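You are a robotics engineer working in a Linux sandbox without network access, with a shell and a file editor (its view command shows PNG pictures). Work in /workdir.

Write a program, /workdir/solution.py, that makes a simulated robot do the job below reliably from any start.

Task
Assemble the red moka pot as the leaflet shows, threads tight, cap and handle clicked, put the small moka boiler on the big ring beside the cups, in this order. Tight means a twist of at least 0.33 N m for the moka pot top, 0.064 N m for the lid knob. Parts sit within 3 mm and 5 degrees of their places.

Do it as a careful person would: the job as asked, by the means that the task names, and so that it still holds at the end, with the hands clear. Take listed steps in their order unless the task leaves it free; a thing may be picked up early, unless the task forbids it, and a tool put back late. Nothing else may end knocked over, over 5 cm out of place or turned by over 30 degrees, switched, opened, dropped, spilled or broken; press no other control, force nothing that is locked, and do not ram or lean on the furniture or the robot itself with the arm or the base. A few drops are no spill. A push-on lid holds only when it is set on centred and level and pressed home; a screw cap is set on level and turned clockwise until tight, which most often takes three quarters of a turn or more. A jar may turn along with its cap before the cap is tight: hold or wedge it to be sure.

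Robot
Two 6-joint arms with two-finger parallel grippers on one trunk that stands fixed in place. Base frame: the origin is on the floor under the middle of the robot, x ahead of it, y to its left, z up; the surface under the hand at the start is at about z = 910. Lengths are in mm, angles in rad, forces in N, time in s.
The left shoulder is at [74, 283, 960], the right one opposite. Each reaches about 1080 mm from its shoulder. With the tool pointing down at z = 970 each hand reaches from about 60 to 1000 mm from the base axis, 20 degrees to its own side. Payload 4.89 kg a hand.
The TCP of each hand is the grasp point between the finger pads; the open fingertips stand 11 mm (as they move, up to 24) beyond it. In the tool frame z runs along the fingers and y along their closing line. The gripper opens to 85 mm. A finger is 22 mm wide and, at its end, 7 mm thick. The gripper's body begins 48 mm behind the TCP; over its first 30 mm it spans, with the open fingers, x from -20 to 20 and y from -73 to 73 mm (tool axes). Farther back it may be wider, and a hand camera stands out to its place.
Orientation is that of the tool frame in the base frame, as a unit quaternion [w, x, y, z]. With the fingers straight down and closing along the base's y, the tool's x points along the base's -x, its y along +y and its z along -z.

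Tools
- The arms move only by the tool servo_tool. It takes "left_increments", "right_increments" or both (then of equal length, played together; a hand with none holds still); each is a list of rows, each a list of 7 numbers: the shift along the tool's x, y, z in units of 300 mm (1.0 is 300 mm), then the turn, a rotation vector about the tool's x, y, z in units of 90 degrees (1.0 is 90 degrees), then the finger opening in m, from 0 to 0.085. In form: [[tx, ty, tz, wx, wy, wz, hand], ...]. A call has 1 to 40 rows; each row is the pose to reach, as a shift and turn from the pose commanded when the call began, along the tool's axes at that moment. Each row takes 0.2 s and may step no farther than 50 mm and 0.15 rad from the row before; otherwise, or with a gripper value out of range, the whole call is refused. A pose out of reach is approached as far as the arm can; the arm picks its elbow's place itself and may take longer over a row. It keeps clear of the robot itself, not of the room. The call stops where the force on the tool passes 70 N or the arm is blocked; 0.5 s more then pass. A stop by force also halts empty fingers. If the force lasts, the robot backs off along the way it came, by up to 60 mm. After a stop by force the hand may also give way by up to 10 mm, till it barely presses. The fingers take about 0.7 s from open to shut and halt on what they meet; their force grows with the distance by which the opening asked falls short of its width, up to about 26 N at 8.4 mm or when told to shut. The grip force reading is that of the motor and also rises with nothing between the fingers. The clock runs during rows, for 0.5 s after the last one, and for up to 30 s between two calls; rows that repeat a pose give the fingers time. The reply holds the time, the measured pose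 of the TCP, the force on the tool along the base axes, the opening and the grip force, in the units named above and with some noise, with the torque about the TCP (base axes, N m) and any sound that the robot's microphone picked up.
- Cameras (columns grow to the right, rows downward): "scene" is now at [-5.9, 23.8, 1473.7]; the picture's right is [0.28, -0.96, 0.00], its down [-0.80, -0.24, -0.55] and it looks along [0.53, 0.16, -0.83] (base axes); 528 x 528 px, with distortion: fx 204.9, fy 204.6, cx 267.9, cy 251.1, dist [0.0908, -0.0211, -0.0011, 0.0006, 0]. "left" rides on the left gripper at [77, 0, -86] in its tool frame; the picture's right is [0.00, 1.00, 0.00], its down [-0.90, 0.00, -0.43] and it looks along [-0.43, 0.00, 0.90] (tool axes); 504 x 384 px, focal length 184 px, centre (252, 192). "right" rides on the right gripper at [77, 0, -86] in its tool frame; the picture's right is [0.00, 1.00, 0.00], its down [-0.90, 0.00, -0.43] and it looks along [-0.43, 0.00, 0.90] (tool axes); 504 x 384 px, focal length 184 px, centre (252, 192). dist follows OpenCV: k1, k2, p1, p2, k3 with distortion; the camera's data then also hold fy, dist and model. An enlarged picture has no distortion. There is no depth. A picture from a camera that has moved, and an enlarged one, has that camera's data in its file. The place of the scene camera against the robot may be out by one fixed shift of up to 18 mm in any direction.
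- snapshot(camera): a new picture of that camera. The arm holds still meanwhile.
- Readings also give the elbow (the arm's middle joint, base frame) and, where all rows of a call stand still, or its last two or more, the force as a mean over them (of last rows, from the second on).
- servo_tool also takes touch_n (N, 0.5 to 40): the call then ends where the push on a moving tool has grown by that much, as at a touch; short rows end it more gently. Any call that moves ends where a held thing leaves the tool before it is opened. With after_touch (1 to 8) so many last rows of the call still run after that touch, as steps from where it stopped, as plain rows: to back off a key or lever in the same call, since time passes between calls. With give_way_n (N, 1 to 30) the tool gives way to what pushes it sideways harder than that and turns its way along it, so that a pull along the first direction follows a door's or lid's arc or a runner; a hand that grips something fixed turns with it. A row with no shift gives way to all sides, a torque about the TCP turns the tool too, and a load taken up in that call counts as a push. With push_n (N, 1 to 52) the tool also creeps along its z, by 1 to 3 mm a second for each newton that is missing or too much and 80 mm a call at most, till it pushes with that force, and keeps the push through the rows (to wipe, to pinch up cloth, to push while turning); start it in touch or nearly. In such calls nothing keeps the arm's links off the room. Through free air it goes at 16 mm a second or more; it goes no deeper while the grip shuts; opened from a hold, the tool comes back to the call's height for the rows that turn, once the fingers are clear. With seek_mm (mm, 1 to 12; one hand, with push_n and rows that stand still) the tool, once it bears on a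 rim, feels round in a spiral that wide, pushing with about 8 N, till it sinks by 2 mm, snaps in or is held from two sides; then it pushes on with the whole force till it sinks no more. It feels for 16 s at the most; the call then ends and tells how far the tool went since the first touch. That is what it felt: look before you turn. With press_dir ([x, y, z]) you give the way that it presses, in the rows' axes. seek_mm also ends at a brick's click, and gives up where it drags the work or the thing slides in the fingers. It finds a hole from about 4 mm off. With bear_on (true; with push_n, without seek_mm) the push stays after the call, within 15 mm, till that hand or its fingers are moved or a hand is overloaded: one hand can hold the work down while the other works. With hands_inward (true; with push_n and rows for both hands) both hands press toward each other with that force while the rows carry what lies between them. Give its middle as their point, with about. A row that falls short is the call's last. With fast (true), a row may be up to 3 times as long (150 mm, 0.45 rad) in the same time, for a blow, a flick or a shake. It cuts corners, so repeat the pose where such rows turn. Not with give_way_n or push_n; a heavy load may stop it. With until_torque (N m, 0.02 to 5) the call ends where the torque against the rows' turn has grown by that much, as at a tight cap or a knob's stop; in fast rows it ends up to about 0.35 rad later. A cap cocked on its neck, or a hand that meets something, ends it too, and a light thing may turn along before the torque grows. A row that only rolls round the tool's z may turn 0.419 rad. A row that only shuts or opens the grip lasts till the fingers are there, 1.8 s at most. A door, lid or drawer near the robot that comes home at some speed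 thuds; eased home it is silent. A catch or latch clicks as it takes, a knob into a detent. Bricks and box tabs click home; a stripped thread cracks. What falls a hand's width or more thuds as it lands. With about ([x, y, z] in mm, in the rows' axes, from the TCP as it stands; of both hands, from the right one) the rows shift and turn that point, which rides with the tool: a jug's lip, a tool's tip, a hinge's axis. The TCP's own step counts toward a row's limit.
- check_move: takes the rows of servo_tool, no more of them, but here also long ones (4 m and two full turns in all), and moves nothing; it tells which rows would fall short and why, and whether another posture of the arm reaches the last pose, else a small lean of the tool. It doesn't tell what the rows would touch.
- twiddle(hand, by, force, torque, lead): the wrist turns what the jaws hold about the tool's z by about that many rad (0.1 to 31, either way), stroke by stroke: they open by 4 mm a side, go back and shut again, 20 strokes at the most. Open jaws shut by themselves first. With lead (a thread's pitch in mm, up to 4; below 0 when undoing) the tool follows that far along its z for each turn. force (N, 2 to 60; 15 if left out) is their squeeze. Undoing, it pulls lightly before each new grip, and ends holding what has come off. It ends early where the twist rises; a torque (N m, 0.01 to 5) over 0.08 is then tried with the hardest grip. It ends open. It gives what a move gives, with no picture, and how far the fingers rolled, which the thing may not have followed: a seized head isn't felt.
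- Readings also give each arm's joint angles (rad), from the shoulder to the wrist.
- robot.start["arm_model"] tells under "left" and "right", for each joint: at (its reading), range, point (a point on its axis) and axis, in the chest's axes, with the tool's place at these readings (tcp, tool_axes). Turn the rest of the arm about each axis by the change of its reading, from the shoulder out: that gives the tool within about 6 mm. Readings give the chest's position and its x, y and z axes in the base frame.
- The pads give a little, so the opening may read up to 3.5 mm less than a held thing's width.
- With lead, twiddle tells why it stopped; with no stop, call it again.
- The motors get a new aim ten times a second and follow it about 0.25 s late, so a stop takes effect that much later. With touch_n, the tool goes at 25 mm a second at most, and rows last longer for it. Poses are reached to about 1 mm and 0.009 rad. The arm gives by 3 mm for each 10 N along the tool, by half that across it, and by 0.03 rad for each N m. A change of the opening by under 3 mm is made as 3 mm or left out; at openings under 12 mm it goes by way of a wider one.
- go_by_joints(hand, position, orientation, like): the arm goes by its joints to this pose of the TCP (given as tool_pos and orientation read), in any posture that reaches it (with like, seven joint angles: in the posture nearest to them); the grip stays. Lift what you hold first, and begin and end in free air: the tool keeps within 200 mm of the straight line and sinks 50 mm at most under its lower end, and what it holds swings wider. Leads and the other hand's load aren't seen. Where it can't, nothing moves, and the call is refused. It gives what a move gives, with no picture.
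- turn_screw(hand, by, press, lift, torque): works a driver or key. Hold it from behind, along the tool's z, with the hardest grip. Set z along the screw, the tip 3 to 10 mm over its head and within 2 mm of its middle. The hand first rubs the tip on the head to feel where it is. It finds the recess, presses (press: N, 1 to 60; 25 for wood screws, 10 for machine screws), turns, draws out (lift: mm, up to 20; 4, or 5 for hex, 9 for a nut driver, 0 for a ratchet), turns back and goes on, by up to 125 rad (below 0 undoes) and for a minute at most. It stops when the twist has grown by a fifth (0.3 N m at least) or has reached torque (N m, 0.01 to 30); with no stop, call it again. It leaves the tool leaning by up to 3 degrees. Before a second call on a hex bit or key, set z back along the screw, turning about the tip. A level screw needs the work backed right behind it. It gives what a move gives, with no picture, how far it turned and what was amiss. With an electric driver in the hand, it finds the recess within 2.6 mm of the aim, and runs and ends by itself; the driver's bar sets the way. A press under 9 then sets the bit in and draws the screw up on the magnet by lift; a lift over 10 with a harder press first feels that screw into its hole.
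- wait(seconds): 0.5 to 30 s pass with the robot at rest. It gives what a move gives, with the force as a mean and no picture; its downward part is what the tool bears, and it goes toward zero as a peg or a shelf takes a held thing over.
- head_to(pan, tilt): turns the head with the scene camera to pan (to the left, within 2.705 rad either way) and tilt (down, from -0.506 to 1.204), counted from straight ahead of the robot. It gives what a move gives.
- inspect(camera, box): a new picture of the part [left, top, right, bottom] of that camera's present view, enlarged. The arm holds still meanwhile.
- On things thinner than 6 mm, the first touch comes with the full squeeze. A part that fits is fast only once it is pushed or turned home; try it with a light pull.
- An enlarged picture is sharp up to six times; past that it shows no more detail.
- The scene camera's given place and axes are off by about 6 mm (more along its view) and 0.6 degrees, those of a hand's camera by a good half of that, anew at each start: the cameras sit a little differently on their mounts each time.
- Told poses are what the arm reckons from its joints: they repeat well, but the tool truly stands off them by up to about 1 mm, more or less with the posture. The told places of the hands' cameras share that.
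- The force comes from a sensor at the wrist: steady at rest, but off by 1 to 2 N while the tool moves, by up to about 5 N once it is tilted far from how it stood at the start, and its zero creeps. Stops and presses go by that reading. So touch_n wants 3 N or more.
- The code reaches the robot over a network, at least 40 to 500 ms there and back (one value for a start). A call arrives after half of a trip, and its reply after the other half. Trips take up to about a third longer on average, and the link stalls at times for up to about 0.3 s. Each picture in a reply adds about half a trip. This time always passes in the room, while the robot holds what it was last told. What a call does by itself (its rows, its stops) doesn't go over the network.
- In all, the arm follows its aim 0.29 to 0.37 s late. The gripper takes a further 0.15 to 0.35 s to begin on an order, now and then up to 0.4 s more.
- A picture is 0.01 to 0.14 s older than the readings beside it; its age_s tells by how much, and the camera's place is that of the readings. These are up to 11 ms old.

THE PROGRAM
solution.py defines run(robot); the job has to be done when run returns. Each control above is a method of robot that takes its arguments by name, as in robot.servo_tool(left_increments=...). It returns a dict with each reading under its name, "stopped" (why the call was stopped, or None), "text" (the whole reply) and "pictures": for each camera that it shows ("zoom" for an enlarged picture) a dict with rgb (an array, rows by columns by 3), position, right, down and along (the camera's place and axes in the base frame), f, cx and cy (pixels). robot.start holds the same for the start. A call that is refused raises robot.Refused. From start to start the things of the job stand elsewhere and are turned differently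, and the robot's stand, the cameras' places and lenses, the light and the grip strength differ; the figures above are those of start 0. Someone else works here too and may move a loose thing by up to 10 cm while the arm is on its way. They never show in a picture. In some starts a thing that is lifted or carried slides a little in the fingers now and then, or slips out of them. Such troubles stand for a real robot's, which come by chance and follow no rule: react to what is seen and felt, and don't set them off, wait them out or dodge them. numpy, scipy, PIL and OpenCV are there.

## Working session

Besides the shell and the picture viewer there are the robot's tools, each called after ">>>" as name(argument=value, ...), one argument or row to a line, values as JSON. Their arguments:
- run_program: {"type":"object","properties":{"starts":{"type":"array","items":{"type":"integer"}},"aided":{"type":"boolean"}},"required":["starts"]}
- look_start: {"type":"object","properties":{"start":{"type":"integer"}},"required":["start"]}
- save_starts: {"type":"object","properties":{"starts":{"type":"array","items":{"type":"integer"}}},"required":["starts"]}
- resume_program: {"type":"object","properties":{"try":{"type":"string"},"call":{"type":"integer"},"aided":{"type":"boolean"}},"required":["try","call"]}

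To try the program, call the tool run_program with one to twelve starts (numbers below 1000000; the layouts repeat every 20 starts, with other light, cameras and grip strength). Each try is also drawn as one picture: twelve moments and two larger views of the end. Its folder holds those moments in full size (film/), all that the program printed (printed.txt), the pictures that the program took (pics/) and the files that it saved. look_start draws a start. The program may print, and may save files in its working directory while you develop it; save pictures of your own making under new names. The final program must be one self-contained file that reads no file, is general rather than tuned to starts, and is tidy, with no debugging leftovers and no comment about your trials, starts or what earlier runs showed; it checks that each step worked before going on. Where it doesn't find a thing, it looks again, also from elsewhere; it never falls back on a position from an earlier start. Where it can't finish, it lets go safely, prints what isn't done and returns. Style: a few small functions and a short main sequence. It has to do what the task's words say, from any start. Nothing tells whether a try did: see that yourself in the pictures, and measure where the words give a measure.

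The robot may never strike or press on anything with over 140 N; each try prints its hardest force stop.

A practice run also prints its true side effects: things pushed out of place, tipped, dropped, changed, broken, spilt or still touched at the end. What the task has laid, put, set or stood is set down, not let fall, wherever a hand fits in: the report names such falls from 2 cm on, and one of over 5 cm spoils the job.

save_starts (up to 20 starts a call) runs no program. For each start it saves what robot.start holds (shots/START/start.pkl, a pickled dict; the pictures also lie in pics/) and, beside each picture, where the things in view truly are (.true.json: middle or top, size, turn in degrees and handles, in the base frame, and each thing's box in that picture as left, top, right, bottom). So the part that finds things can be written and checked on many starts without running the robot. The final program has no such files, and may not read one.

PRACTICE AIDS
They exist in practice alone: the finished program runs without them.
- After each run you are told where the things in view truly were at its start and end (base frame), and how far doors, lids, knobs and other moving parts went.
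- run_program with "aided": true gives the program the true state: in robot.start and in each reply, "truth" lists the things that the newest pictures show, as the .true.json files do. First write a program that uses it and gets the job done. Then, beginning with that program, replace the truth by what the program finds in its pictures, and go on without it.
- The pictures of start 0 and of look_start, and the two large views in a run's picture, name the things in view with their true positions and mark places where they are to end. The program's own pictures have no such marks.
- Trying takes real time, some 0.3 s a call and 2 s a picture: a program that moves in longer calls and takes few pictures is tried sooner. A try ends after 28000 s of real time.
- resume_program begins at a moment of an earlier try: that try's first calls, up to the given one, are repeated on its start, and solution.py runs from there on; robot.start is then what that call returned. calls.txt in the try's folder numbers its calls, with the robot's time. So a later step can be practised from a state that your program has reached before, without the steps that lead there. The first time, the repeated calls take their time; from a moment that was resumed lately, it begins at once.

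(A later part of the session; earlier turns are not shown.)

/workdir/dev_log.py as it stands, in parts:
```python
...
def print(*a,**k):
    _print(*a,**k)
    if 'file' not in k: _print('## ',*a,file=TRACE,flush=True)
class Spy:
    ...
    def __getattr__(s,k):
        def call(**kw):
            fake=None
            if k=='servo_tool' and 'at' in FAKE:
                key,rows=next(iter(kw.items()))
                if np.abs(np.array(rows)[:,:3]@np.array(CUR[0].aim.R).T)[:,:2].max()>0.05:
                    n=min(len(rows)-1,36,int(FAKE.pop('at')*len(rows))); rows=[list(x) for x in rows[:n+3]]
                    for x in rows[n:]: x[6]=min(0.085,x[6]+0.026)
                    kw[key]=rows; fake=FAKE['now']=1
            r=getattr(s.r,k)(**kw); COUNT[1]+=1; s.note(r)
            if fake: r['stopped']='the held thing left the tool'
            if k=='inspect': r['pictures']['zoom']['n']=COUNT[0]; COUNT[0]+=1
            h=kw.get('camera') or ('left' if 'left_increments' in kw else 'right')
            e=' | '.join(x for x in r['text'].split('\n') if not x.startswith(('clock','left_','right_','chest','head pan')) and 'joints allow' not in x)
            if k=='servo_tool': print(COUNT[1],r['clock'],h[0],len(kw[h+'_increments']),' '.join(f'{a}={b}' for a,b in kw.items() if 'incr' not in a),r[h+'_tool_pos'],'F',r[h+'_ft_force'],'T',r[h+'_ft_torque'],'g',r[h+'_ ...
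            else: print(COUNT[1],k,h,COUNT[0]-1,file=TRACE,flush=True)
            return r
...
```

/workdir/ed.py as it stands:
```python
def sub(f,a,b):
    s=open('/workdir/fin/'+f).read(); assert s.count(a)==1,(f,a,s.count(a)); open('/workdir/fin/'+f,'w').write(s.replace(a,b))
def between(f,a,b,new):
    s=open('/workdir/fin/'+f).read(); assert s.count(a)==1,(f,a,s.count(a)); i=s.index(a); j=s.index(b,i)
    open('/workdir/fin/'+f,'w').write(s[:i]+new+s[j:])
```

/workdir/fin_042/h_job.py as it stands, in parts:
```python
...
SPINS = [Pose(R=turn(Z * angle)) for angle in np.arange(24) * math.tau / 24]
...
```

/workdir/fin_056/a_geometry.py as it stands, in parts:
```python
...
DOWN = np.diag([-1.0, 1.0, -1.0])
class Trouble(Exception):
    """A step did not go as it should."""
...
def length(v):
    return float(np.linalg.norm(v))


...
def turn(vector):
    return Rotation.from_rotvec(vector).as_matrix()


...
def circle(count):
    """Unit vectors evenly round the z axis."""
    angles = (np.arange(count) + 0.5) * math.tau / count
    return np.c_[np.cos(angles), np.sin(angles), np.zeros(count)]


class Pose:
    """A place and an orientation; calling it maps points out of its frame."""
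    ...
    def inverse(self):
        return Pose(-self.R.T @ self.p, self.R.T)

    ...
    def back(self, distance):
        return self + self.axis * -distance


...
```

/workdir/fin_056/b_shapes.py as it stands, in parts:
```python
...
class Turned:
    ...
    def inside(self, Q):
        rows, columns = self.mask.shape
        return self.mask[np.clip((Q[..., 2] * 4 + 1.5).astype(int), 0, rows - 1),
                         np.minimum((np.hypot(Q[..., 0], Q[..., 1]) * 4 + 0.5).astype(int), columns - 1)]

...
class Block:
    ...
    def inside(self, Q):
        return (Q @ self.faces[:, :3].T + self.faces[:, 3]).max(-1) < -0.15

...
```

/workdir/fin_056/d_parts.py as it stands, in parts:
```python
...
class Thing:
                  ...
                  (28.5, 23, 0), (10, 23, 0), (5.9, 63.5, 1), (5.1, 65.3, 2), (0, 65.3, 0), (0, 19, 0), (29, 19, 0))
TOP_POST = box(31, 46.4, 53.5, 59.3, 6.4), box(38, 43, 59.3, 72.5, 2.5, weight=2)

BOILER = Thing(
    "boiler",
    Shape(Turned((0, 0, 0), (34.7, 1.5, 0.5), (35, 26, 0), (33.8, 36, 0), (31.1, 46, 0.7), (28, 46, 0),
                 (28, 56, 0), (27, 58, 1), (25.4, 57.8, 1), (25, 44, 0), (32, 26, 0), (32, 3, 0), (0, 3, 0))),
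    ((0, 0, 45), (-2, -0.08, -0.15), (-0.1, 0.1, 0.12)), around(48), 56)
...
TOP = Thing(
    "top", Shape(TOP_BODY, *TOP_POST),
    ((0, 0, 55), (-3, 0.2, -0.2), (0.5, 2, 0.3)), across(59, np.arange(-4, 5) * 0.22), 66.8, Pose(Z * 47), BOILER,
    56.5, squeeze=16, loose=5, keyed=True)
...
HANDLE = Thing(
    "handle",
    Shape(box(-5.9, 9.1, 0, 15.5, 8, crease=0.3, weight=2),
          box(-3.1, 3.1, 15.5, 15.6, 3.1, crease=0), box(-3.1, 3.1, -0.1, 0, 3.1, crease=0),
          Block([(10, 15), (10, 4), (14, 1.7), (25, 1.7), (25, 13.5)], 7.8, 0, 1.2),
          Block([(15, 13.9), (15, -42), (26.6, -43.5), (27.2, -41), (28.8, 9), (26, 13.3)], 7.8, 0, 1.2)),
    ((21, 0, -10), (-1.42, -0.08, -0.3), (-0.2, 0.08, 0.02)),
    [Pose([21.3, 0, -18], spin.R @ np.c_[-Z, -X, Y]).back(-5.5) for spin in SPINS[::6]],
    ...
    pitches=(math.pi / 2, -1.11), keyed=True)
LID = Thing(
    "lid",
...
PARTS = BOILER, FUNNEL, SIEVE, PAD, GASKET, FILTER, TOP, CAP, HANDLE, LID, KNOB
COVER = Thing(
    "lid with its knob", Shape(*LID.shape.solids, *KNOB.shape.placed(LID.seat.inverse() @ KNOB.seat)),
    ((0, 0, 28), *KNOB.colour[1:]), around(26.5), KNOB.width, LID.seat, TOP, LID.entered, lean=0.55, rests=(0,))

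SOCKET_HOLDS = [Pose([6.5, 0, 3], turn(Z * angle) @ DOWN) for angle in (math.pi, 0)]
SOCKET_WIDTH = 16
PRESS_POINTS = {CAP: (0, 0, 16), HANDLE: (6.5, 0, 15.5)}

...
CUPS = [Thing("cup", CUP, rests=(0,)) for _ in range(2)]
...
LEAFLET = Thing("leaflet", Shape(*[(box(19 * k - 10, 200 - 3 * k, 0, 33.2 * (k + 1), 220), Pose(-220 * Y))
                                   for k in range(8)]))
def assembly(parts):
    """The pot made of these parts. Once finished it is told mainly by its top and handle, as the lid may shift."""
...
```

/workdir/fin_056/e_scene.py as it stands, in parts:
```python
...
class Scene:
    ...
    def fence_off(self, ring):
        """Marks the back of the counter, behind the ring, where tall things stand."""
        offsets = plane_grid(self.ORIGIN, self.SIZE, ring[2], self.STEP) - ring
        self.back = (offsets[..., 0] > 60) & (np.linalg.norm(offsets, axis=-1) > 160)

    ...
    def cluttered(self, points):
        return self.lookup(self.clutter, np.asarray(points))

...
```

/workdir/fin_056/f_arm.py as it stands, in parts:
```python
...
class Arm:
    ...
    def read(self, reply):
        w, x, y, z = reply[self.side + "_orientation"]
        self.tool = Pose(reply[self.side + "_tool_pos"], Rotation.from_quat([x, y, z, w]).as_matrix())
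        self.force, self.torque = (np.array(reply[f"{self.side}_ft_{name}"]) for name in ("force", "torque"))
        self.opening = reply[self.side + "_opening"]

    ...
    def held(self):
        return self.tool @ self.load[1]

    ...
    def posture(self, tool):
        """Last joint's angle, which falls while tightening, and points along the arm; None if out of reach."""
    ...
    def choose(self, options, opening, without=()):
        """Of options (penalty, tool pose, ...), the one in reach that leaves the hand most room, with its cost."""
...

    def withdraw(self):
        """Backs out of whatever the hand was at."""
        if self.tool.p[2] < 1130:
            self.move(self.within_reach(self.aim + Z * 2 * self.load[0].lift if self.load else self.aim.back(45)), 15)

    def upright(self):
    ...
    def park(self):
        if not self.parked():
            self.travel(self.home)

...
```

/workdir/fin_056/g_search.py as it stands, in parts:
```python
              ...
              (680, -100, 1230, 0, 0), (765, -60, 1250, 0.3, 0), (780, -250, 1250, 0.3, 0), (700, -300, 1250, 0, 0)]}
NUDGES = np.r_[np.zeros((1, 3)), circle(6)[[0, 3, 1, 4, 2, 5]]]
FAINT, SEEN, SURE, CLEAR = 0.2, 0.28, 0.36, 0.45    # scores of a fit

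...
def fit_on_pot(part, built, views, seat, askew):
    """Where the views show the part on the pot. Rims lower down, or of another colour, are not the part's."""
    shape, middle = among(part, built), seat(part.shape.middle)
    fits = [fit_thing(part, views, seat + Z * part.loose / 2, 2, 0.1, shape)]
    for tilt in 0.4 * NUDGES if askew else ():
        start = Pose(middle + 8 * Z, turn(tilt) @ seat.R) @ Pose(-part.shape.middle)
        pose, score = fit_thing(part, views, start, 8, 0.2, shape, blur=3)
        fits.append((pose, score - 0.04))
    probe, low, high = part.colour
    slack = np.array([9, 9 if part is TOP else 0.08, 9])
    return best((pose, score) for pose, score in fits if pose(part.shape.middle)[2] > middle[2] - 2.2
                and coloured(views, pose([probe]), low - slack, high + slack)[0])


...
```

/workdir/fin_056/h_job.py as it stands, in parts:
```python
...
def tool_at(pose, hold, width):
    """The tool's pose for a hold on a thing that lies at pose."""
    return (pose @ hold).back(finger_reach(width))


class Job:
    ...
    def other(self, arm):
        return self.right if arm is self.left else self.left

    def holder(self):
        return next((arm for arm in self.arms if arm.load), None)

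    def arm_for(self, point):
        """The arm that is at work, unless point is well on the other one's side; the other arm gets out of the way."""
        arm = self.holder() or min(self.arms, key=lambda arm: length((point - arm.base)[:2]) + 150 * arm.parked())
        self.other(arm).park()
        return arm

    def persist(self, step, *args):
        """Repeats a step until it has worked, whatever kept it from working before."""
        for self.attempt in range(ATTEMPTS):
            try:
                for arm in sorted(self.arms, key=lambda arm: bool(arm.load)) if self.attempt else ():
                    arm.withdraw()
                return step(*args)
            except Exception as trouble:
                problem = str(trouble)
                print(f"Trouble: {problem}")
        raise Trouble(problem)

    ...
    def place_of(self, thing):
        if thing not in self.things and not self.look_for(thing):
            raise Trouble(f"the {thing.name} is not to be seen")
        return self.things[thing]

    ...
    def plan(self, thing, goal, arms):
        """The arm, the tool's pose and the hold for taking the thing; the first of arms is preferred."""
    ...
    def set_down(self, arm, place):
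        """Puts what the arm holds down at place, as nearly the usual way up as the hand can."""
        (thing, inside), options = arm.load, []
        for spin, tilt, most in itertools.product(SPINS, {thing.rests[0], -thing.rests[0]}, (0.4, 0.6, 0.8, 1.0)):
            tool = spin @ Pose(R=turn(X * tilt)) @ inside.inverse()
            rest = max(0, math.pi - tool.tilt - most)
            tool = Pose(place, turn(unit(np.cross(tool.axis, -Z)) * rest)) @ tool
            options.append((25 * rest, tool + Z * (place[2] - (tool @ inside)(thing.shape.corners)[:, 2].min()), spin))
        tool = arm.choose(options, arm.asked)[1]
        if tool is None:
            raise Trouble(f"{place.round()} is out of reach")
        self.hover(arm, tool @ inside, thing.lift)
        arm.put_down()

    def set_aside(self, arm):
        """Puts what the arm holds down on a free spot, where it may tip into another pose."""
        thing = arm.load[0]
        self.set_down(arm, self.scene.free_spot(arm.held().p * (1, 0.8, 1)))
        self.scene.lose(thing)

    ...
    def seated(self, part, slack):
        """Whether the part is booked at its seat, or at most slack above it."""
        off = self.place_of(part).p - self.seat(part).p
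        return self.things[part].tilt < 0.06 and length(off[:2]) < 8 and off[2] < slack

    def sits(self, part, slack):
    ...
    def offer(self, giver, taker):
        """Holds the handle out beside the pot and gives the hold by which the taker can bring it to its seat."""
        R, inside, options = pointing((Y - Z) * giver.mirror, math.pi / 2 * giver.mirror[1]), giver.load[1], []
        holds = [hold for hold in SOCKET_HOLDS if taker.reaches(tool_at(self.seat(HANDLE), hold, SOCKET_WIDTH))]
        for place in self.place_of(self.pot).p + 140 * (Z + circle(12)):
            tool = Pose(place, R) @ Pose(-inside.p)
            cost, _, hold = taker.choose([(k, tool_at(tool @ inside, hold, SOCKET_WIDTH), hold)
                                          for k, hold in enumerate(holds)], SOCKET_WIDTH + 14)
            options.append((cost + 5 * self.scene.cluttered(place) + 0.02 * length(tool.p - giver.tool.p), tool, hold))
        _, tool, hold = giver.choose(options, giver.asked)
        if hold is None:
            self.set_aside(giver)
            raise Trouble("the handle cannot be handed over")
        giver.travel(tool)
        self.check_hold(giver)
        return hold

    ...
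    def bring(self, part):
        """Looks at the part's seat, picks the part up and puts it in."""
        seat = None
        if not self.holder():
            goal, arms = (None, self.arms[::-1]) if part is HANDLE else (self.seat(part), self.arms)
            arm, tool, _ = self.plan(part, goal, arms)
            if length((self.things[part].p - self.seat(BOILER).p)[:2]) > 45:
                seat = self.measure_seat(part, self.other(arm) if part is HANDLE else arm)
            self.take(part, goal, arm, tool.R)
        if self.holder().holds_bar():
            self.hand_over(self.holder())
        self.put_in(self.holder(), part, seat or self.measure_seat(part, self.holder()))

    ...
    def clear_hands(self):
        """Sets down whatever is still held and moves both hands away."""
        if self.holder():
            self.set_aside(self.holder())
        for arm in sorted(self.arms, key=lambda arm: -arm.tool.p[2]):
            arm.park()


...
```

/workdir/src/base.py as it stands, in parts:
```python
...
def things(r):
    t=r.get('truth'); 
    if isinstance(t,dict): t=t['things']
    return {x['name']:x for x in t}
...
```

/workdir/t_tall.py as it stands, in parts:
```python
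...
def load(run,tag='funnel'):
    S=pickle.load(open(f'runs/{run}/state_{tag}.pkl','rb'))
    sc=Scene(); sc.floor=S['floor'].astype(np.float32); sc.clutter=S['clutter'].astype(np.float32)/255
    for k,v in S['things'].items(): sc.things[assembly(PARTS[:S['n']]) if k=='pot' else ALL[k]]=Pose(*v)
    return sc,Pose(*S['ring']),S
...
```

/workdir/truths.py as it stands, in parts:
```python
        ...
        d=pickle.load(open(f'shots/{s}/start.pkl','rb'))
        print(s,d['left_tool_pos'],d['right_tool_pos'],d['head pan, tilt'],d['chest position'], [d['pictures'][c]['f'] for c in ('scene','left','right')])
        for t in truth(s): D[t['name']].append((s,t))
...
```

View /workdir/pics/m1.png

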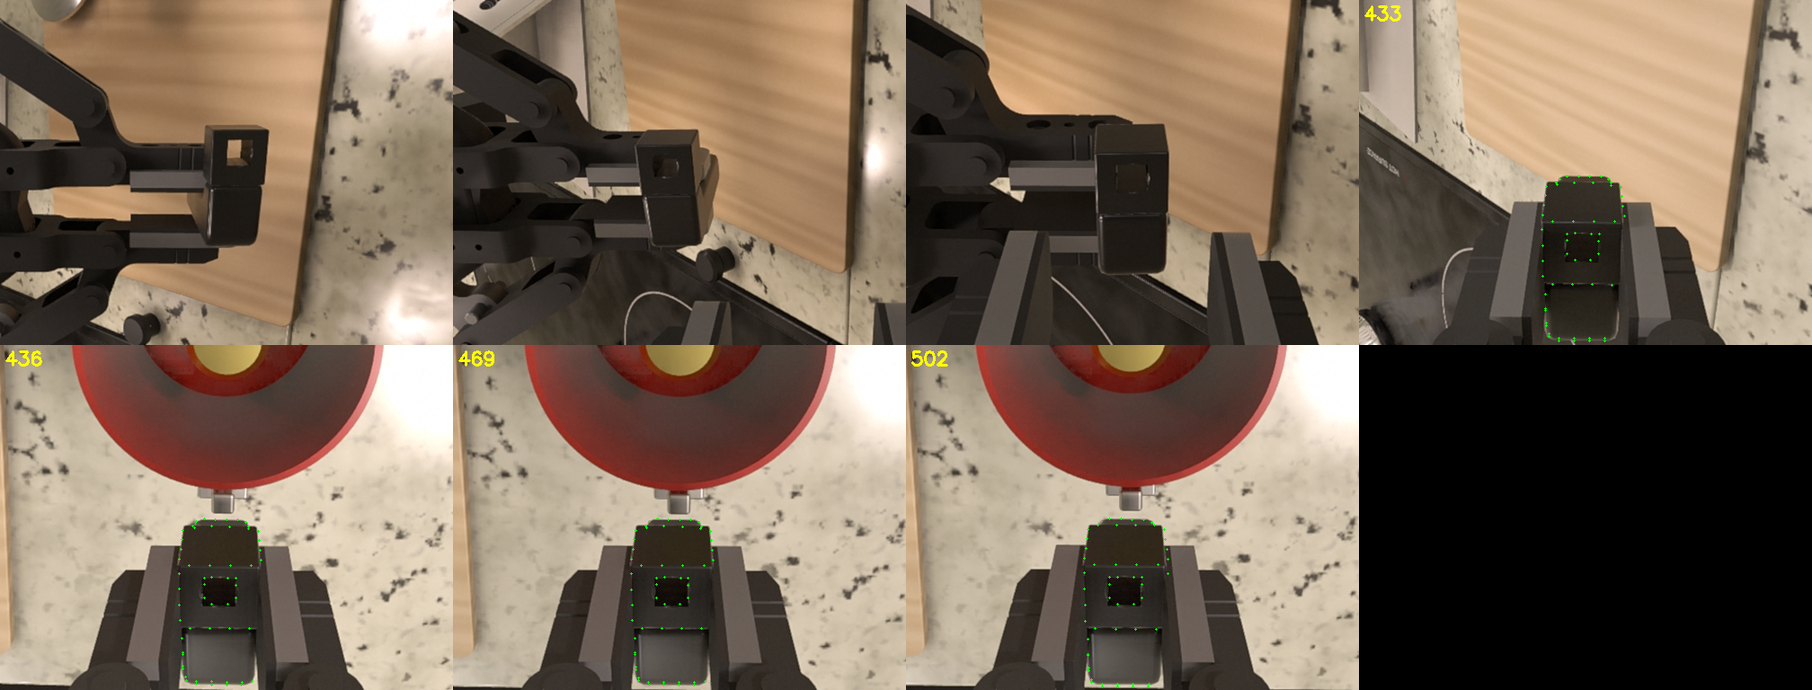

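```bash
cd /workdir && export OMP_NUM_THREADS=1 OPENBLAS_NUM_THREADS=1 && python3 - <<'E'
from ed import *
sub('g_search.py','''NUDGES = np.r_[np.zeros((1, 3)), circle(6)[[0, 3, 1, 4, 2, 5]]]
''','''NUDGES = np.r_[np.zeros((1, 3)), circle(6)[[0, 3, 1, 4, 2, 5]], 1.9 * circle(12)[np.arange(12) * 5 % 12]]
''')
sub('g_search.py','''0.4 * NUDGES if askew''','''0.4 * NUDGES[:7] if askew''')
sub('d_parts.py','''SOCKET_HOLDS = [Pose([6.5, 0, 3], turn(Z * angle) @ DOWN) for angle in (math.pi, 0)]
SOCKET_WIDTH = 16
''','')
sub('d_parts.py','''weight=2)

BOILER = ''','''weight=2)
BAR_HOLDS = [Pose([21.3, 0, -18], spin.R @ np.c_[-Z, -X, Y]).back(-5.5) for spin in SPINS[::6]]
SOCKET_HOLDS = [Pose([6.5, 0, 3], turn(Z * angle) @ DOWN) for angle in (math.pi, 0)]    # the first shows it better
SOCKET_WIDTH = 16

BOILER = ''')
between('d_parts.py','''    ((21, 0, -10), (-1.42''','LID = Thing(','''    ((21, 0, -10), (-1.42, -0.08, -0.3), (-0.2, 0.08, 0.02)), BAR_HOLDS + SOCKET_HOLDS[:1], 13.5,
    Pose([40.5, 0, 106.3]), TOP, 113, lean=0.2, loose=1.7, rests=(-math.pi / 2, math.pi / 2),
    pitches=(math.pi / 2, -1.11), keyed=True)
''')
sub('d_parts.py','''rests=(0,))

PRESS_POINTS''','''rests=(0,))
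PRESS_POINTS''')
sub('h_job.py','''                for arm in sorted(self.arms, key=lambda arm: bool(arm.load)) if self.attempt else ():
                    arm.withdraw()
''','''                if self.attempt:
                    self.withdraw()
''')
sub('h_job.py','''    def persist(self, step''','''    def withdraw(self):
        for arm in sorted(self.arms, key=lambda arm: bool(arm.load)):
            arm.withdraw()

    def persist(self, step''')
sub('h_job.py','''        if self.holder():
            self.set_aside(self.holder())
        for arm in sorted''','''        self.withdraw()
        if self.holder():
            self.set_aside(self.holder())
        for arm in sorted''')
sub('h_job.py','''        (thing, inside), options = arm.load, []
''','''        self.other(arm).park()
        (thing, inside), options = arm.load, []
''')
sub('h_job.py','''        """Whether the part is booked at its seat, or at most slack above it."""
        off = self.place_of(part).p - self.seat(part).p
        return self.things[part].tilt < 0.06 and length(off[:2]) < 8 and off[2] < slack
''','''        """Whether the part is booked at its seat, or at most slack above it; an unclicked handle may droop."""
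        off, tilt = self.place_of(part).p - self.seat(part).p, 0.12 if part is HANDLE and slack > 3 else 0.06
        return self.things[part].tilt < tilt and length(off[:2]) < 8 and off[2] < slack
''')
between('h_job.py','''        for place in self.place_of(self.pot).p + 140''','''            self.set_aside(giver)
            raise Trouble("the handle cannot''','''        for place, yaw in itertools.product(self.place_of(self.pot).p + 140 * (Z + circle(12)), (0, 0.35, -0.35)):
            tool = Pose(place, turn(Z * yaw) @ R) @ Pose(-inside.p)
            cost, _, hold = taker.choose([(15 * k, tool_at(tool @ inside, hold, SOCKET_WIDTH), hold)
                                          for k, hold in enumerate(holds)], SOCKET_WIDTH + 14)
            cost += 10 * abs(yaw) + 5 * self.scene.cluttered(place) + 0.02 * length(tool.p - giver.tool.p)
            options.append((cost, tool, hold))
        _, tool, hold = giver.choose(options, giver.asked)
        if hold is None or inside.axis[2] < -0.4:   # the giver would lean into the taker's way
''')
sub('h_job.py','''        """Looks at the part's seat, picks the part up and puts it in."""
        seat = None
''','''        """Looks at the part's seat, picks the part up and puts it in; if that keeps failing, with a new hold."""
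        seat = None
        if self.holder() and self.attempt % 3 == 2:
            self.set_aside(self.holder())
''')
E
./mk2.sh; cat > t_offer.py <<'E'
from off import *
class Stop(Exception): pass
class R0:
    Refused=Exception
    start={**{s+'_orientation':[0,0,1,0] for s in('left','right')},'left_tool_pos':[420,560,1300],'right_tool_pos':[520,-640,1300],**{s+k:[0,0,0] for s in('left','right') for k in('_ft_force','_ft_torque')},'left_opening':20,'right_opening':13}
import time
for f in sorted(glob.glob('runs/04[57]*/state_handle.pkl')+glob.glob('runs/050*/state_handle.pkl')):
    S=pickle.load(open(f,'rb')); j=Job(R0); j.built=list(PARTS[:8]); j.pot=assembly(j.built)
    j.scene.floor,j.scene.clutter=S['floor'].astype(np.float32),S['clutter'].astype(np.float32)/255; j.ring=Pose(*S['ring']); j.scene.fence_off(j.ring.p)
    for k,v in S['things'].items(): j.things[j.pot if k=='pot' else [*PARTS,*CUPS,LEAFLET,COVER][k]]=Pose(*v)
    if HANDLE not in j.things: continue
    arm,tool,hold=j.plan(HANDLE,None,j.arms[::-1]); arm.tool=arm.aim=tool+Z*15; arm.asked=3.5
    arm.load=HANDLE,tool.inverse()@j.things.pop(HANDLE)
    def tv(goal): arm.tool=arm.aim=goal
    arm.travel=tv; j.check_hold=lambda a:0; t=time.time()
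    tk=j.other(arm); h=j.offer(arm,tk); tt=tool_at(arm.held(),h,16)
    print(f[5:17],arm.side,'lean',arm.load[1].axis[2].round(2),'hold',SOCKET_HOLDS.index(h),arm.held().p.round(),'yaw',round(math.atan2(arm.tool.axis[1],arm.tool.axis[0])-math.pi/2,2),'rolls',[round(tk.posture(x)[0],2) for x in (tt,tt.back(130),tt@Pose((-50,-30,-70)),tt@Pose((-10,40,-70)))],round(arm.posture(arm.tool)[0],2),round(time.time()-t,1))
E
python3 t_offer.py
```

```text
045_start100 right lean -0.0 hold 0 [ 414.  -19. 1049.] yaw 0.0 rolls [np.float64(-2.74), np.float64(-3.05), np.float64(-2.95), np.float64(-2.8)] 1.32 0.5
045_start101 right lean -0.0 hold 0 [ 392.  -71. 1048.] yaw 0.0 rolls [np.float64(-2.57), np.float64(-2.85), np.float64(-2.73), np.float64(-2.62)] 1.5 0.5
045_start102 right lean 0.0 hold 0 [ 482.  -11. 1049.] yaw 0.0 rolls [np.float64(-2.81), np.float64(-3.09), np.float64(-3.01), np.float64(-2.87)] 1.33 0.5
045_start103 right lean 0.0 hold 0 [ 387.  -91. 1051.] yaw 0.0 rolls [np.float64(-2.52), np.float64(-2.78), np.float64(-2.65), np.float64(-2.56)] 1.58 0.5
045_start104 right lean -0.0 hold 0 [ 436. -111. 1049.] yaw 0.0 rolls [np.float64(-2.53), np.float64(-2.76), np.float64(-2.65), np.float64(-2.56)] 1.65 0.5
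045_start105 right lean 0.0 hold 0 [ 317.  -96. 1049.] yaw 0.0 rolls [np.float64(-2.41), np.float64(-2.68), np.float64(-2.53), np.float64(-2.45)] 1.6 0.5
045_start106 right lean 0.0 hold 0 [ 402.  -14. 1051.] yaw 0.0 rolls [np.float64(-2.74), np.float64(-3.07), np.float64(-2.96), np.float64(-2.8)] 1.29 0.5
045_start107 right lean 0.0 hold 0 [ 427.  -72. 1048.] yaw 0.0 rolls [np.float64(-2.61), np.float64(-2.87), np.float64(-2.76), np.float64(-2.65)] 1.51 0.5
045_start108 right lean 0.0 hold 0 [ 466. -161. 1049.] yaw 0.0 rolls [np.float64(-2.46), np.float64(-2.65), np.float64(-2.55), np.float64(-2.49)] 1.81 0.5
045_start109 right lean 0.0 hold 0 [ 513.   58. 1049.] yaw -0.35 rolls [np.float64(2.79), np.float64(2.59), np.float64(2.59), np.float64(2.73)] 0.71 0.5
045_start110 right lean -0.0 hold 0 [ 517.  -86. 1049.] yaw 0.0 rolls [np.float64(-2.66), np.float64(-2.88), np.float64(-2.79), np.float64(-2.7)] 1.56 0.5
045_start111 right lean 0.0 hold 0 [ 433.  -48. 1049.] yaw 0.0 rolls [np.float64(-2.67), np.float64(-2.95), np.float64(-2.85), np.float64(-2.72)] 1.43 0.5
047_start112 right lean 0.0 hold 0 [ 450.  -83. 1049.] yaw 0.0 rolls [np.float64(-2.6), np.float64(-2.85), np.float64(-2.75), np.float64(-2.64)] 1.55 0.5
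047_start113 right lean 0.0 hold 0 [ 578.  -13. 1049.] yaw 0.0 rolls [np.float64(-2.86), np.float64(-3.09), np.float64(-3.03), np.float64(-2.91)] 1.38 0.5
047_start114 right lean 0.0 hold 0 [ 565. -144. 1048.] yaw 0.0 rolls [np.float64(-2.58), np.float64(-2.77), np.float64(-2.68), np.float64(-2.61)] 1.72 0.5
047_start115 right lean 0.0 hold 0 [ 430. -182. 1050.] yaw 0.0 rolls [np.float64(-2.39), np.float64(-2.57), np.float64(-2.46), np.float64(-2.41)] 1.91 0.5
047_start116 right lean -0.0 hold 0 [ 310.  -48. 1049.] yaw 0.0 rolls [np.float64(-2.53), np.float64(-2.88), np.float64(-2.72), np.float64(-2.58)] 1.36 0.5
047_start117 right lean -0.0 hold 0 [ 621. -120. 1049.] yaw 0.0 rolls [np.float64(-2.66), np.float64(-2.85), np.float64(-2.78), np.float64(-2.7)] 1.65 0.5
047_start118 right lean 0.0 hold 0 [ 532.    8. 1049.] yaw -0.35 rolls [np.float64(2.91), np.float64(2.7), np.float64(2.71), np.float64(2.85)] 0.83 0.5
047_start124 right lean -0.0 hold 0 [ 340.  -13. 1050.] yaw 0.0 rolls [np.float64(-2.68), np.float64(-3.06), np.float64(-2.93), np.float64(-2.74)] 1.24 0.5
047_start125 right lean 0.0 hold 0 [ 323.  -92. 1050.] yaw 0.0 rolls [np.float64(-2.43), np.float64(-2.7), np.float64(-2.55), np.float64(-2.46)] 1.59 0.5
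047_start129 right lean 0.0 hold 0 [ 475.  193. 1049.] yaw 0.0 rolls [np.float64(2.82), np.float64(2.54), np.float64(2.53), np.float64(2.74)] 0.87 0.5
047_start136 right lean 0.0 hold 0 [ 341. -111. 1050.] yaw 0.0 rolls [np.float64(-2.41), np.float64(-2.66), np.float64(-2.52), np.float64(-2.44)] 1.67 0.5
050_start119 right lean -0.0 hold 0 [ 483. -106. 1049.] yaw 0.0 rolls [np.float64(-2.58), np.float64(-2.81), np.float64(-2.71), np.float64(-2.62)] 1.62 0.6
```

```bash
cd /workdir; ls; ls runs | tail -5; wc -l solution.py fin/*.py; diff <(cat fin_056/[a-y]_*.py) solution.py | head -300
```

```text
cal.pkl
cal1.py
cal2.py
cal3.py
col1.py
det1.py
det2.py
dev_collect.py
dev_common.py
dev_log.py
dev_slip.py
dev_state.py
dev_x1.py
dev_x2.py
devlib.py
ds.py
ed.py
fin
fin_031
fin_037
fin_038
fin_040
fin_042
fin_047
fin_050
fin_051
fin_056
fit1.py
fit2.py
fl1.py
mk.sh
mk2.sh
mont.py
o1.txt
o2.txt
off.py
ortho.py
pics
plain.py
prof.py
prof2.py
rs.sh
runs
rz.py
shots
solution.py
src
start0
t_200.py
t_202.py
t_203.py
t_abs.py
t_body.py
t_body2.py
t_body3.py
t_c.py
t_cl.py
t_close.py
t_col.py
t_col2.py
t_cov.py
t_cup.py
t_det.py
t_edge.py
t_f.py
t_ho.py
t_hob.py
t_last.py
t_leaf.py
t_loc.py
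t_lost.py
t_map.py
t_off.py
t_offer.py
t_plan.py
t_plan2.py
t_prof.py
t_ring.py
t_s.py
t_tall.py
t_v.py
t_vp.py
t_yaw.py
t_yaw2.py
tr.sh
trace.txt
truths.py
057_start207
057_start208
057_start209
057_start210
057_start211
  1681 solution.py
    90 fin/a_geometry.py
   109 fin/b_shapes.py
   289 fin/c_vision.py
   134 fin/d_parts.py
    91 fin/e_scene.py
   326 fin/f_arm.py
   151 fin/g_search.py
   491 fin/h_job.py
  3362 total
531a532,534
> BAR_HOLDS = [Pose([21.3, 0, -18], spin.R @ np.c_[-Z, -X, Y]).back(-5.5) for spin in SPINS[::6]]
> SOCKET_HOLDS = [Pose([6.5, 0, 3], turn(Z * angle) @ DOWN) for angle in (math.pi, 0)]    # the first shows it better
> SOCKET_WIDTH = 16
578,580c581,582
<     ((21, 0, -10), (-1.42, -0.08, -0.3), (-0.2, 0.08, 0.02)),
<     [Pose([21.3, 0, -18], spin.R @ np.c_[-Z, -X, Y]).back(-5.5) for spin in SPINS[::6]],
<     13.5, Pose([40.5, 0, 106.3]), TOP, 113, lean=0.2, loose=1.7, rests=(-math.pi / 2, math.pi / 2),
---
>     ((21, 0, -10), (-1.42, -0.08, -0.3), (-0.2, 0.08, 0.02)), BAR_HOLDS + SOCKET_HOLDS[:1], 13.5,
>     Pose([40.5, 0, 106.3]), TOP, 113, lean=0.2, loose=1.7, rests=(-math.pi / 2, math.pi / 2),
596,598d597
< 
< SOCKET_HOLDS = [Pose([6.5, 0, 3], turn(Z * angle) @ DOWN) for angle in (math.pi, 0)]
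< SOCKET_WIDTH = 16
1053c1052
< NUDGES = np.r_[np.zeros((1, 3)), circle(6)[[0, 3, 1, 4, 2, 5]]]
---
> NUDGES = np.r_[np.zeros((1, 3)), circle(6)[[0, 3, 1, 4, 2, 5]], 1.9 * circle(12)[np.arange(12) * 5 % 12]]
1160c1159
<     for tilt in 0.4 * NUDGES if askew else ():
---
>     for tilt in 0.4 * NUDGES[:7] if askew else ():
1224a1224,1227
>     def withdraw(self):
>         for arm in sorted(self.arms, key=lambda arm: bool(arm.load)):
>             arm.withdraw()
> 
1229,1230c1232,1233
<                 for arm in sorted(self.arms, key=lambda arm: bool(arm.load)) if self.attempt else ():
<                     arm.withdraw()
---
>                 if self.attempt:
>                     self.withdraw()
1402a1406
>         self.other(arm).park()
1427,1429c1431,1433
<         """Whether the part is booked at its seat, or at most slack above it."""
<         off = self.place_of(part).p - self.seat(part).p
<         return self.things[part].tilt < 0.06 and length(off[:2]) < 8 and off[2] < slack
---
>         """Whether the part is booked at its seat, or at most slack above it; an unclicked handle may droop."""
>         off, tilt = self.place_of(part).p - self.seat(part).p, 0.12 if part is HANDLE and slack > 3 else 0.06
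>         return self.things[part].tilt < tilt and length(off[:2]) < 8 and off[2] < slack
1472,1474c1476,1478
<         for place in self.place_of(self.pot).p + 140 * (Z + circle(12)):
<             tool = Pose(place, R) @ Pose(-inside.p)
<             cost, _, hold = taker.choose([(k, tool_at(tool @ inside, hold, SOCKET_WIDTH), hold)
---
>         for place, yaw in itertools.product(self.place_of(self.pot).p + 140 * (Z + circle(12)), (0, 0.35, -0.35)):
>             tool = Pose(place, turn(Z * yaw) @ R) @ Pose(-inside.p)
>             cost, _, hold = taker.choose([(15 * k, tool_at(tool @ inside, hold, SOCKET_WIDTH), hold)
1476c1480,1481
<             options.append((cost + 5 * self.scene.cluttered(place) + 0.02 * length(tool.p - giver.tool.p), tool, hold))
---
>             cost += 10 * abs(yaw) + 5 * self.scene.cluttered(place) + 0.02 * length(tool.p - giver.tool.p)
>             options.append((cost, tool, hold))
1478c1483
<         if hold is None:
---
>         if hold is None or inside.axis[2] < -0.4:   # the giver would lean into the taker's way
1512c1517
<         """Looks at the part's seat, picks the part up and puts it in."""
---
>         """Looks at the part's seat, picks the part up and puts it in; if that keeps failing, with a new hold."""
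1513a1519,1520
>         if self.holder() and self.attempt % 3 == 2:
>             self.set_aside(self.holder())
1651a1659
>         self.withdraw()
```

```bash
cd /workdir; cat fin/f_arm.py
```

```text
# ---------------------------------------------------------------- the arms

CAMERA = Pose([77, 0, -86], turn(Y * -0.443) @ np.c_[Y, -X, Z])
FOCAL, IMAGE = 184.4, np.array([504, 384])
WIDE_BOX = [110, 0, 394, 216]   # the part of a hand camera's view that the fingers leave free
WRIST = 242     # behind the TCP
ROLL_LIMIT = 2.98
PAN_LIMIT = -0.92   # farther outward, the shoulder's housing swings out to the counter's edge
HOVER = 50


def hand_points(opening):
    """Points on the outside of the gripper and its camera, in the tool frame."""
    end, half = finger_reach(max(0, opening - 12)), opening / 2
    finger = np.array([(11, half, end), (11, half + 7, end), (11, half + 13.5, end - 7), (14, half + 18, end - 37),
                       (20, 63 + opening / 8.5, -48), (20, 0, -48)])
    finger = np.concatenate([np.linspace(a, b, 4) for a, b in zip(finger, finger[1:])])
    return np.concatenate([*(finger * (x, y, 1) for x in (-1, 0, 1) for y in (-1, 1)),
                           list(itertools.product((-58, 45, 75, 107), (-25, 0, 25), (-76, -120))),
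                           *(55 * circle(8) - Z * z for z in (110, 200))])


class Arm:
    def __init__(self, robot, side, scene):
        self.robot, self.side, self.scene = robot, side, scene
        self.mirror = np.array([1, 1 if side == "right" else -1, 1])
        self.base = np.array([60, -420, 960]) * self.mirror
        self.home = Pose((520, -640, 1300) if side == "right" else (420, 560, 1300), DOWN)
        self.other_shoulder = np.array([170, 293]) * self.mirror[:2]
        self.mount, self.white = np.zeros(6), 0.0
        self.load = None    # the part in the hand, and its pose in the tool frame
        self.free_force = 0.0
        self.read(robot.start)
        self.aim, self.asked = self.tool, min(85, self.opening)     # what the arm was last told

    def read(self, reply):
        w, x, y, z = reply[self.side + "_orientation"]
        self.tool = Pose(reply[self.side + "_tool_pos"], Rotation.from_quat([x, y, z, w]).as_matrix())
        self.force, self.torque = (np.array(reply[f"{self.side}_ft_{name}"]) for name in ("force", "torque"))
        self.opening = reply[self.side + "_opening"]

    def call(self, control, **arguments):
        try:
            reply = control(**arguments)
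        except self.robot.Refused as refusal:
            raise Trouble(str(refusal)) from None
        self.scene.snapped |= bool(re.search("heard:.*(snap|click)", reply["text"]))
        return reply

    def held(self):
        return self.tool @ self.load[1]

    def empty(self):
        """Whether the fingers have closed farther than their load would let them."""
        return self.opening < self.asked + 0.3 * self.load[0].squeeze

    def holds_bar(self):
        """Whether the hand has the handle by its bar, not by its socket."""
        return self.load[0] is HANDLE and self.load[1].inverse()(Z * finger_reach(self.opening))[2] < -7

    # ---- reach and room

    def posture(self, tool):
        """Last joint's angle, which falls while tightening, and points along the arm; None if out of reach."""
        z, x = tool.axis * self.mirror, tool.R[:, 0] * self.mirror
        wrist = (tool.p - self.base) * self.mirror - WRIST * z
        if length(wrist[:2]) < 220:
            return None
        pan = math.atan2(wrist[1], wrist[0]) - math.asin(134 / length(wrist[:2]))
        ahead, aside = turn(Z * pan).T[:2]
        link = unit(np.cross(z, aside))
        end = wrist - 100 * link - 134 * aside
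        if pan < PAN_LIMIT or not 200 < length(end) < 806:
            return None
        bend = math.acos((length(end) ** 2 + 425 ** 2 - 392 ** 2) / (2 * 425 * length(end)))
        elbow = 425 * turn(aside * -bend) @ unit(end)
        points = np.concatenate([np.linspace(elbow, end, 7), [wrist - 100 * link, wrist]])
        roll = math.atan2(-x @ np.cross(z, link), -x @ link) * -self.mirror[1]
        return roll, points * self.mirror + self.base

    def reaches(self, tool):
        posture = self.posture(tool)
        return bool(posture) and abs(posture[0]) < ROLL_LIMIT and length(tool.p[:2] - self.other_shoulder) > 260

    def within_reach(self, tool):
        """The pose, or the nearest one at its height that the arm reaches."""
        outward = (tool.p - self.base) * (1, 1, 0)
        for shift in range(0, 300, 10):
            moved = tool + shift * (unit(unit(outward) + X) if length(outward) < 550 else -unit(outward))
            if self.posture(moved):
                return moved
        raise Trouble(f"the {self.side} arm cannot reach {tool.p.round()}")

    def body(self, tool, opening):
        """Points on the hand and on the underside of the arm."""
        links = self.posture(self.within_reach(tool))[1]
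        flanks = (links[:, None] + 55 * circle(6) - 45 * Z).reshape(-1, 3)
        return np.r_[tool(hand_points(opening)), links - 55 * Z, flanks]

    def laden(self, tool):
        """The same, with what the hand holds."""
        load = (tool @ self.load[1])(self.load[0].shape.corners) if self.load else np.zeros((0, 3))
        return np.r_[self.body(tool, self.asked), load]

    def choose(self, options, opening, without=()):
        """Of options (penalty, tool pose, ...), the one in reach that leaves the hand most room, with its cost."""
        tight, wide = self.scene.heights(without), self.scene.heights(without, 12)

        def cost(penalty, tool):
            points = self.body(tool, opening)
            return (penalty + 3 * max(0, self.scene.overlap(tight, points) + 1) + 2 * self.scene.crowding(points)
                    + 0.2 * np.clip(self.scene.overlap(wide, points), 0, 15)
                    + 0.1 * length(turn_vector(self.tool.R.T @ tool.R)))

        return min(((cost(penalty, tool), tool, *rest) for penalty, tool, *rest in options
                    if self.reaches(tool) and self.reaches(tool.back(HOVER))),
                   key=lambda option: option[0], default=(math.inf, None, None))

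    # ---- moves

    def play(self, poses, **options):
        """One call through the poses; tells whether a touch or a torque that options ask for ended it."""
        rows = [[*(step.p / 300), *(turn_vector(step.R) / (math.pi / 2)), self.asked / 1000]
                for step in (self.aim.inverse() @ pose for pose in poses)]
        reply = self.call(self.robot.servo_tool, **{self.side + "_increments": rows}, **options)
        self.read(reply)
        self.reckon(poses[-1])
        stopped = reply["stopped"]
        if stopped and "left the tool" in stopped:
            if not self.load:
                return False
            raise self.dropped() if self.empty() else Trouble("the thing is loose in the fingers")
        if stopped and not options:
            raise Trouble(stopped)
        return bool(stopped)

    def reckon(self, goal):
        """Rows count from the commanded pose; the tool stands within about 1 mm of it unless it was held up."""
        off = goal.inverse() @ self.tool
        shift, twist = (np.where(abs(error) > limit, error, error * gain)
                        for error, limit, gain in ((off.p, 1.6, 0.3), (turn_vector(off.R), 0.02, 0.1)))
        self.aim = goal @ Pose(shift, turn(twist))

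    def unload(self):
        """Books what the hand held as lying where it is now."""
        thing = self.load[0]
        self.scene.things[thing], self.load = self.held(), None
        return thing

    def dropped(self):
        self.scene.lose(self.unload())
        return Trouble("the thing has slipped out of the fingers")

    def path(self, start, goal, step):
        """Poses along a straight line, turning the way round that the last joint allows."""
        vector = turn_vector(start.R.T @ goal.R)

        def at(t, spin=0.0):
            return Pose(start.p + (goal.p - start.p) * t, start.R @ turn(vector * t) @ turn(Z * spin * t))

        rolls = np.unwrap([posture[0] for t in np.linspace(0, 1, 12) if (posture := self.posture(at(t)))] or [0])
        spin = math.copysign(math.tau, rolls[-1]) if abs(rolls[-1]) > math.pi else 0.0
        angle = length(vector + spin * Z) + (length(vector[:2]) / 2 if spin else 0)
        count = max(1, math.ceil(length(goal.p - start.p) / step), math.ceil(angle / 0.14))
        return [at((k + 1) / count, spin) for k in range(count)]

    def follow(self, stations, step=48, **options):
        poses = [pose for start, goal in zip([self.aim, *stations], stations) for pose in self.path(start, goal, step)]
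        poses += [] if options else stations[-1:]
        return any(self.play(poses[k:k + 30], **options) for k in range(0, len(poses), 30))

    def move(self, goal, step=45, **options):
        return self.follow([goal], step, **options)

    def settle(self, goal, step=20):
        """Goes to goal as closely as the joints allow, but does not push on against something in the way."""
        free = self.force
        for _ in range(4):
            self.move(goal, step)
            if length(self.force - free) > 12:
                raise Trouble(f"the {self.side} hand meets something")
            if length(self.tool.p - goal.p) < 1 and length(turn_vector(self.tool.R.T @ goal.R)) < 0.012:
                return
        if length(self.tool.p - goal.p) > 2.5:
            raise Trouble(f"the {self.side} arm does not get to {goal.p.round()}")

    def feel(self, way, touch=4, slow=8):
        """Goes straight by way, creeping for the last slow mm, unless it touches something; tells if it did."""
        end, self.free_force = self.aim + way, self.force[2]
        if length(way) > slow + 2 and self.move(end + unit(way) * -slow, 5, touch_n=touch):
            return True
        return self.move(end, 2, touch_n=touch)

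    def roll(self, angle, count, **options):
        """Turns clockwise on the spot, in count steps."""
        self.play([self.aim @ Pose(R=turn(Z * angle * (k + 1) / count)) for k in range(count)], **options)

    def ease(self):
        """Takes the push off what the hand bears on."""
        for _ in range(4):
            if (push := self.force[2] - self.free_force) > 4:
                self.move(self.aim + Z * 0.35 * push, 5)

    def grip(self, opening):
        self.asked = min(85, max(0, opening))
        self.play([self.aim])

    def close_on(self, tool, width, squeeze, approach):
        """Comes in along the fingers from approach mm back, and grips."""
        self.settle(tool.back(approach))
        if self.feel(tool.p - self.aim.p):
            if length(tool.p - self.tool.p) > 3:
                raise Trouble("the fingers land on something")
            self.move(self.aim.back(1.5))
        self.grip(width - squeeze)
        if not -7 < self.opening - width < 4:
            self.grip(width + 12)
            raise Trouble("the fingers do not close on the thing as they should")

    def release(self, opening):
        """Lets go of what stands on something, and draws the fingers out."""
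        self.ease()
        pose, thing = self.held(), self.unload()
        self.grip(opening)
        depth = ((self.tool(Z * finger_reach(self.opening)) - pose(thing.shape.corners)) @ self.tool.axis).max()
        self.move(self.aim.back(max(depth, 0) + 15), 15)

    def put_down(self):
        """Lowers the held thing onto what is just below it, and lets go."""
        thing = self.load[0]
        if not self.feel(Z * -45, slow=45):
            raise Trouble(f"the {thing.name} finds no ground")
        self.release(thing.width + 10)

    def withdraw(self):
        """Backs out of whatever the hand was at."""
        if self.tool.p[2] < 1130:
            self.move(self.within_reach(self.aim + Z * 2 * self.load[0].lift if self.load else self.aim.back(45)), 15)

    def upright(self):
        """The tool's orientation, pointing straight down."""
        return swing(self.aim.axis, -Z) @ self.aim.R

    def route(self, goal, bow, heights):
        """The cost and the stations of a way to goal that is bowed sideways and rises over what stands there."""
        line, aside = [self.aim, *self.path(self.aim, goal, 35)], bow * np.cross(Z, unit(goal.p - self.aim.p))
        steps = np.arange(len(line))
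        poses = [self.within_reach(pose + aside * math.sin(math.pi * k / steps[-1])) for k, pose in enumerate(line)]
        needs = np.array([self.scene.overlap(heights, self.laden(pose)) for pose in poses])
        rises = (needs - 28 * (abs(steps[:, None] - steps) - 1).clip(0)).max(1).clip(0)
        cost = rises.sum() + abs(bow) + 15 * self.scene.cluttered([pose.p for pose in poses]).sum()
        return cost, [self.within_reach(pose + Z * rise) for pose, rise in zip(poses, rises)]

    def travel(self, goal, opening=None):
        """Goes to goal, clear of everything that stands on the way; with a load, round it rather than over it."""
        heights = self.scene.ceiling(bool(self.load))
        bows = (0, 50, -50, 90, -90) if self.load and length((goal.p - self.aim.p)[:2]) > 150 else (0,)
        first, *stations = min((self.route(goal, bow, heights) for bow in bows), key=lambda route: route[0])[1]
        if length(first.p - self.aim.p) > 3:
            self.move(first)
        self.asked = self.asked if opening is None else min(85, opening)
        stations += [stations[-1], goal] if length(stations[-1].p - goal.p) > 0.1 else []
        self.follow(stations, 20 if self.load else 48)

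    def ferry(self, goal, height):
        """Carries a tall load slowly and so low that it would land upright; puts it down if it bumps or sags."""
        loaded = self.force[2]
        for station in self.route(goal, 0, self.scene.heights(margin=18) + height)[1]:
            if self.move(station, 5, touch_n=5) or self.force[2] > loaded + 3:
                self.put_down()
                raise Trouble("the load has touched something on the way")

    def parked(self):
        return length(self.tool.p - self.home.p) < 10

    def park(self):
        if not self.parked():
            self.travel(self.home)

    # ---- looks

    def picture(self, box):
        return self.call(self.robot.inspect, camera=self.side, box=[float(edge) for edge in box])["pictures"]["zoom"]

    def view(self, picture):
        return View(picture, self.mount, self.white, (self.tool, self.opening))

    def look(self, point, size):
        """An enlarged view, size mm high, round point."""
        x, y, depth = (self.tool @ CAMERA).inverse()(point)
        half = np.clip(size * FOCAL / depth / IMAGE[1], 1 / 6, 0.9) * IMAGE / 2
        centre = np.clip(IMAGE / 2 + FOCAL * np.array([x, y]) / depth, half, IMAGE - half)
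        return self.view(self.picture([*(centre - half), *(centre + half)]))

    def sightlines(self, point, R):
        """Free poses with orientation R from which the camera sees point, each with its ray and a cost."""
        heights, others = self.scene.ceiling(), self.scene.heights(self.scene.things_at(point), 0)
        for x, y in itertools.product((-0.12, -0.45, 0.2), (-0.45, 0, 0.45)):
            ray = R @ unit((x, y, 1))
            hidden = np.clip(self.scene.overlap(others, point - np.outer(range(25, 150, 5), ray)) / 5 + 1, 0, 3)
            for far in range(190, 390, 25):
                tool = Pose(point - ray * far - R @ CAMERA.p, R)
                if self.reaches(tool) and self.scene.overlap(heights, self.laden(tool)) < 0:
                    yield ray, far * (1 + hidden + abs(x + 0.12) * (2.5 if self.load else 1)), tool
                    break

    def viewpoints(self, point, R=DOWN):
        """Two poses that see point from well apart, if there are any; the tool leans outward from R if need be."""
        outward, lines = unit((point - self.base) * (1, 1, 0)), []
        for lean in 0, 0.3, 0.6:
            if len(lines) < 3:
                lines += self.sightlines(point, swing(-Z, lean * outward - Z) @ R)
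        pair = max(itertools.combinations(lines, 2), default=(),
                   key=lambda pair: length(pair[0][0] - pair[1][0]) / (pair[0][1] + pair[1][1]))
        return sorted((tool for *_, tool in pair), key=lambda tool: length(tool.p - self.tool.p))

    def look_twice(self, point, size, R=DOWN):
        views = []
        for tool in self.viewpoints(point, R):
            self.travel(tool)
            views.append(self.look(point, size))
        if not views:
            raise Trouble(f"the {self.side} arm cannot look at {point.round()}")
        return views
```

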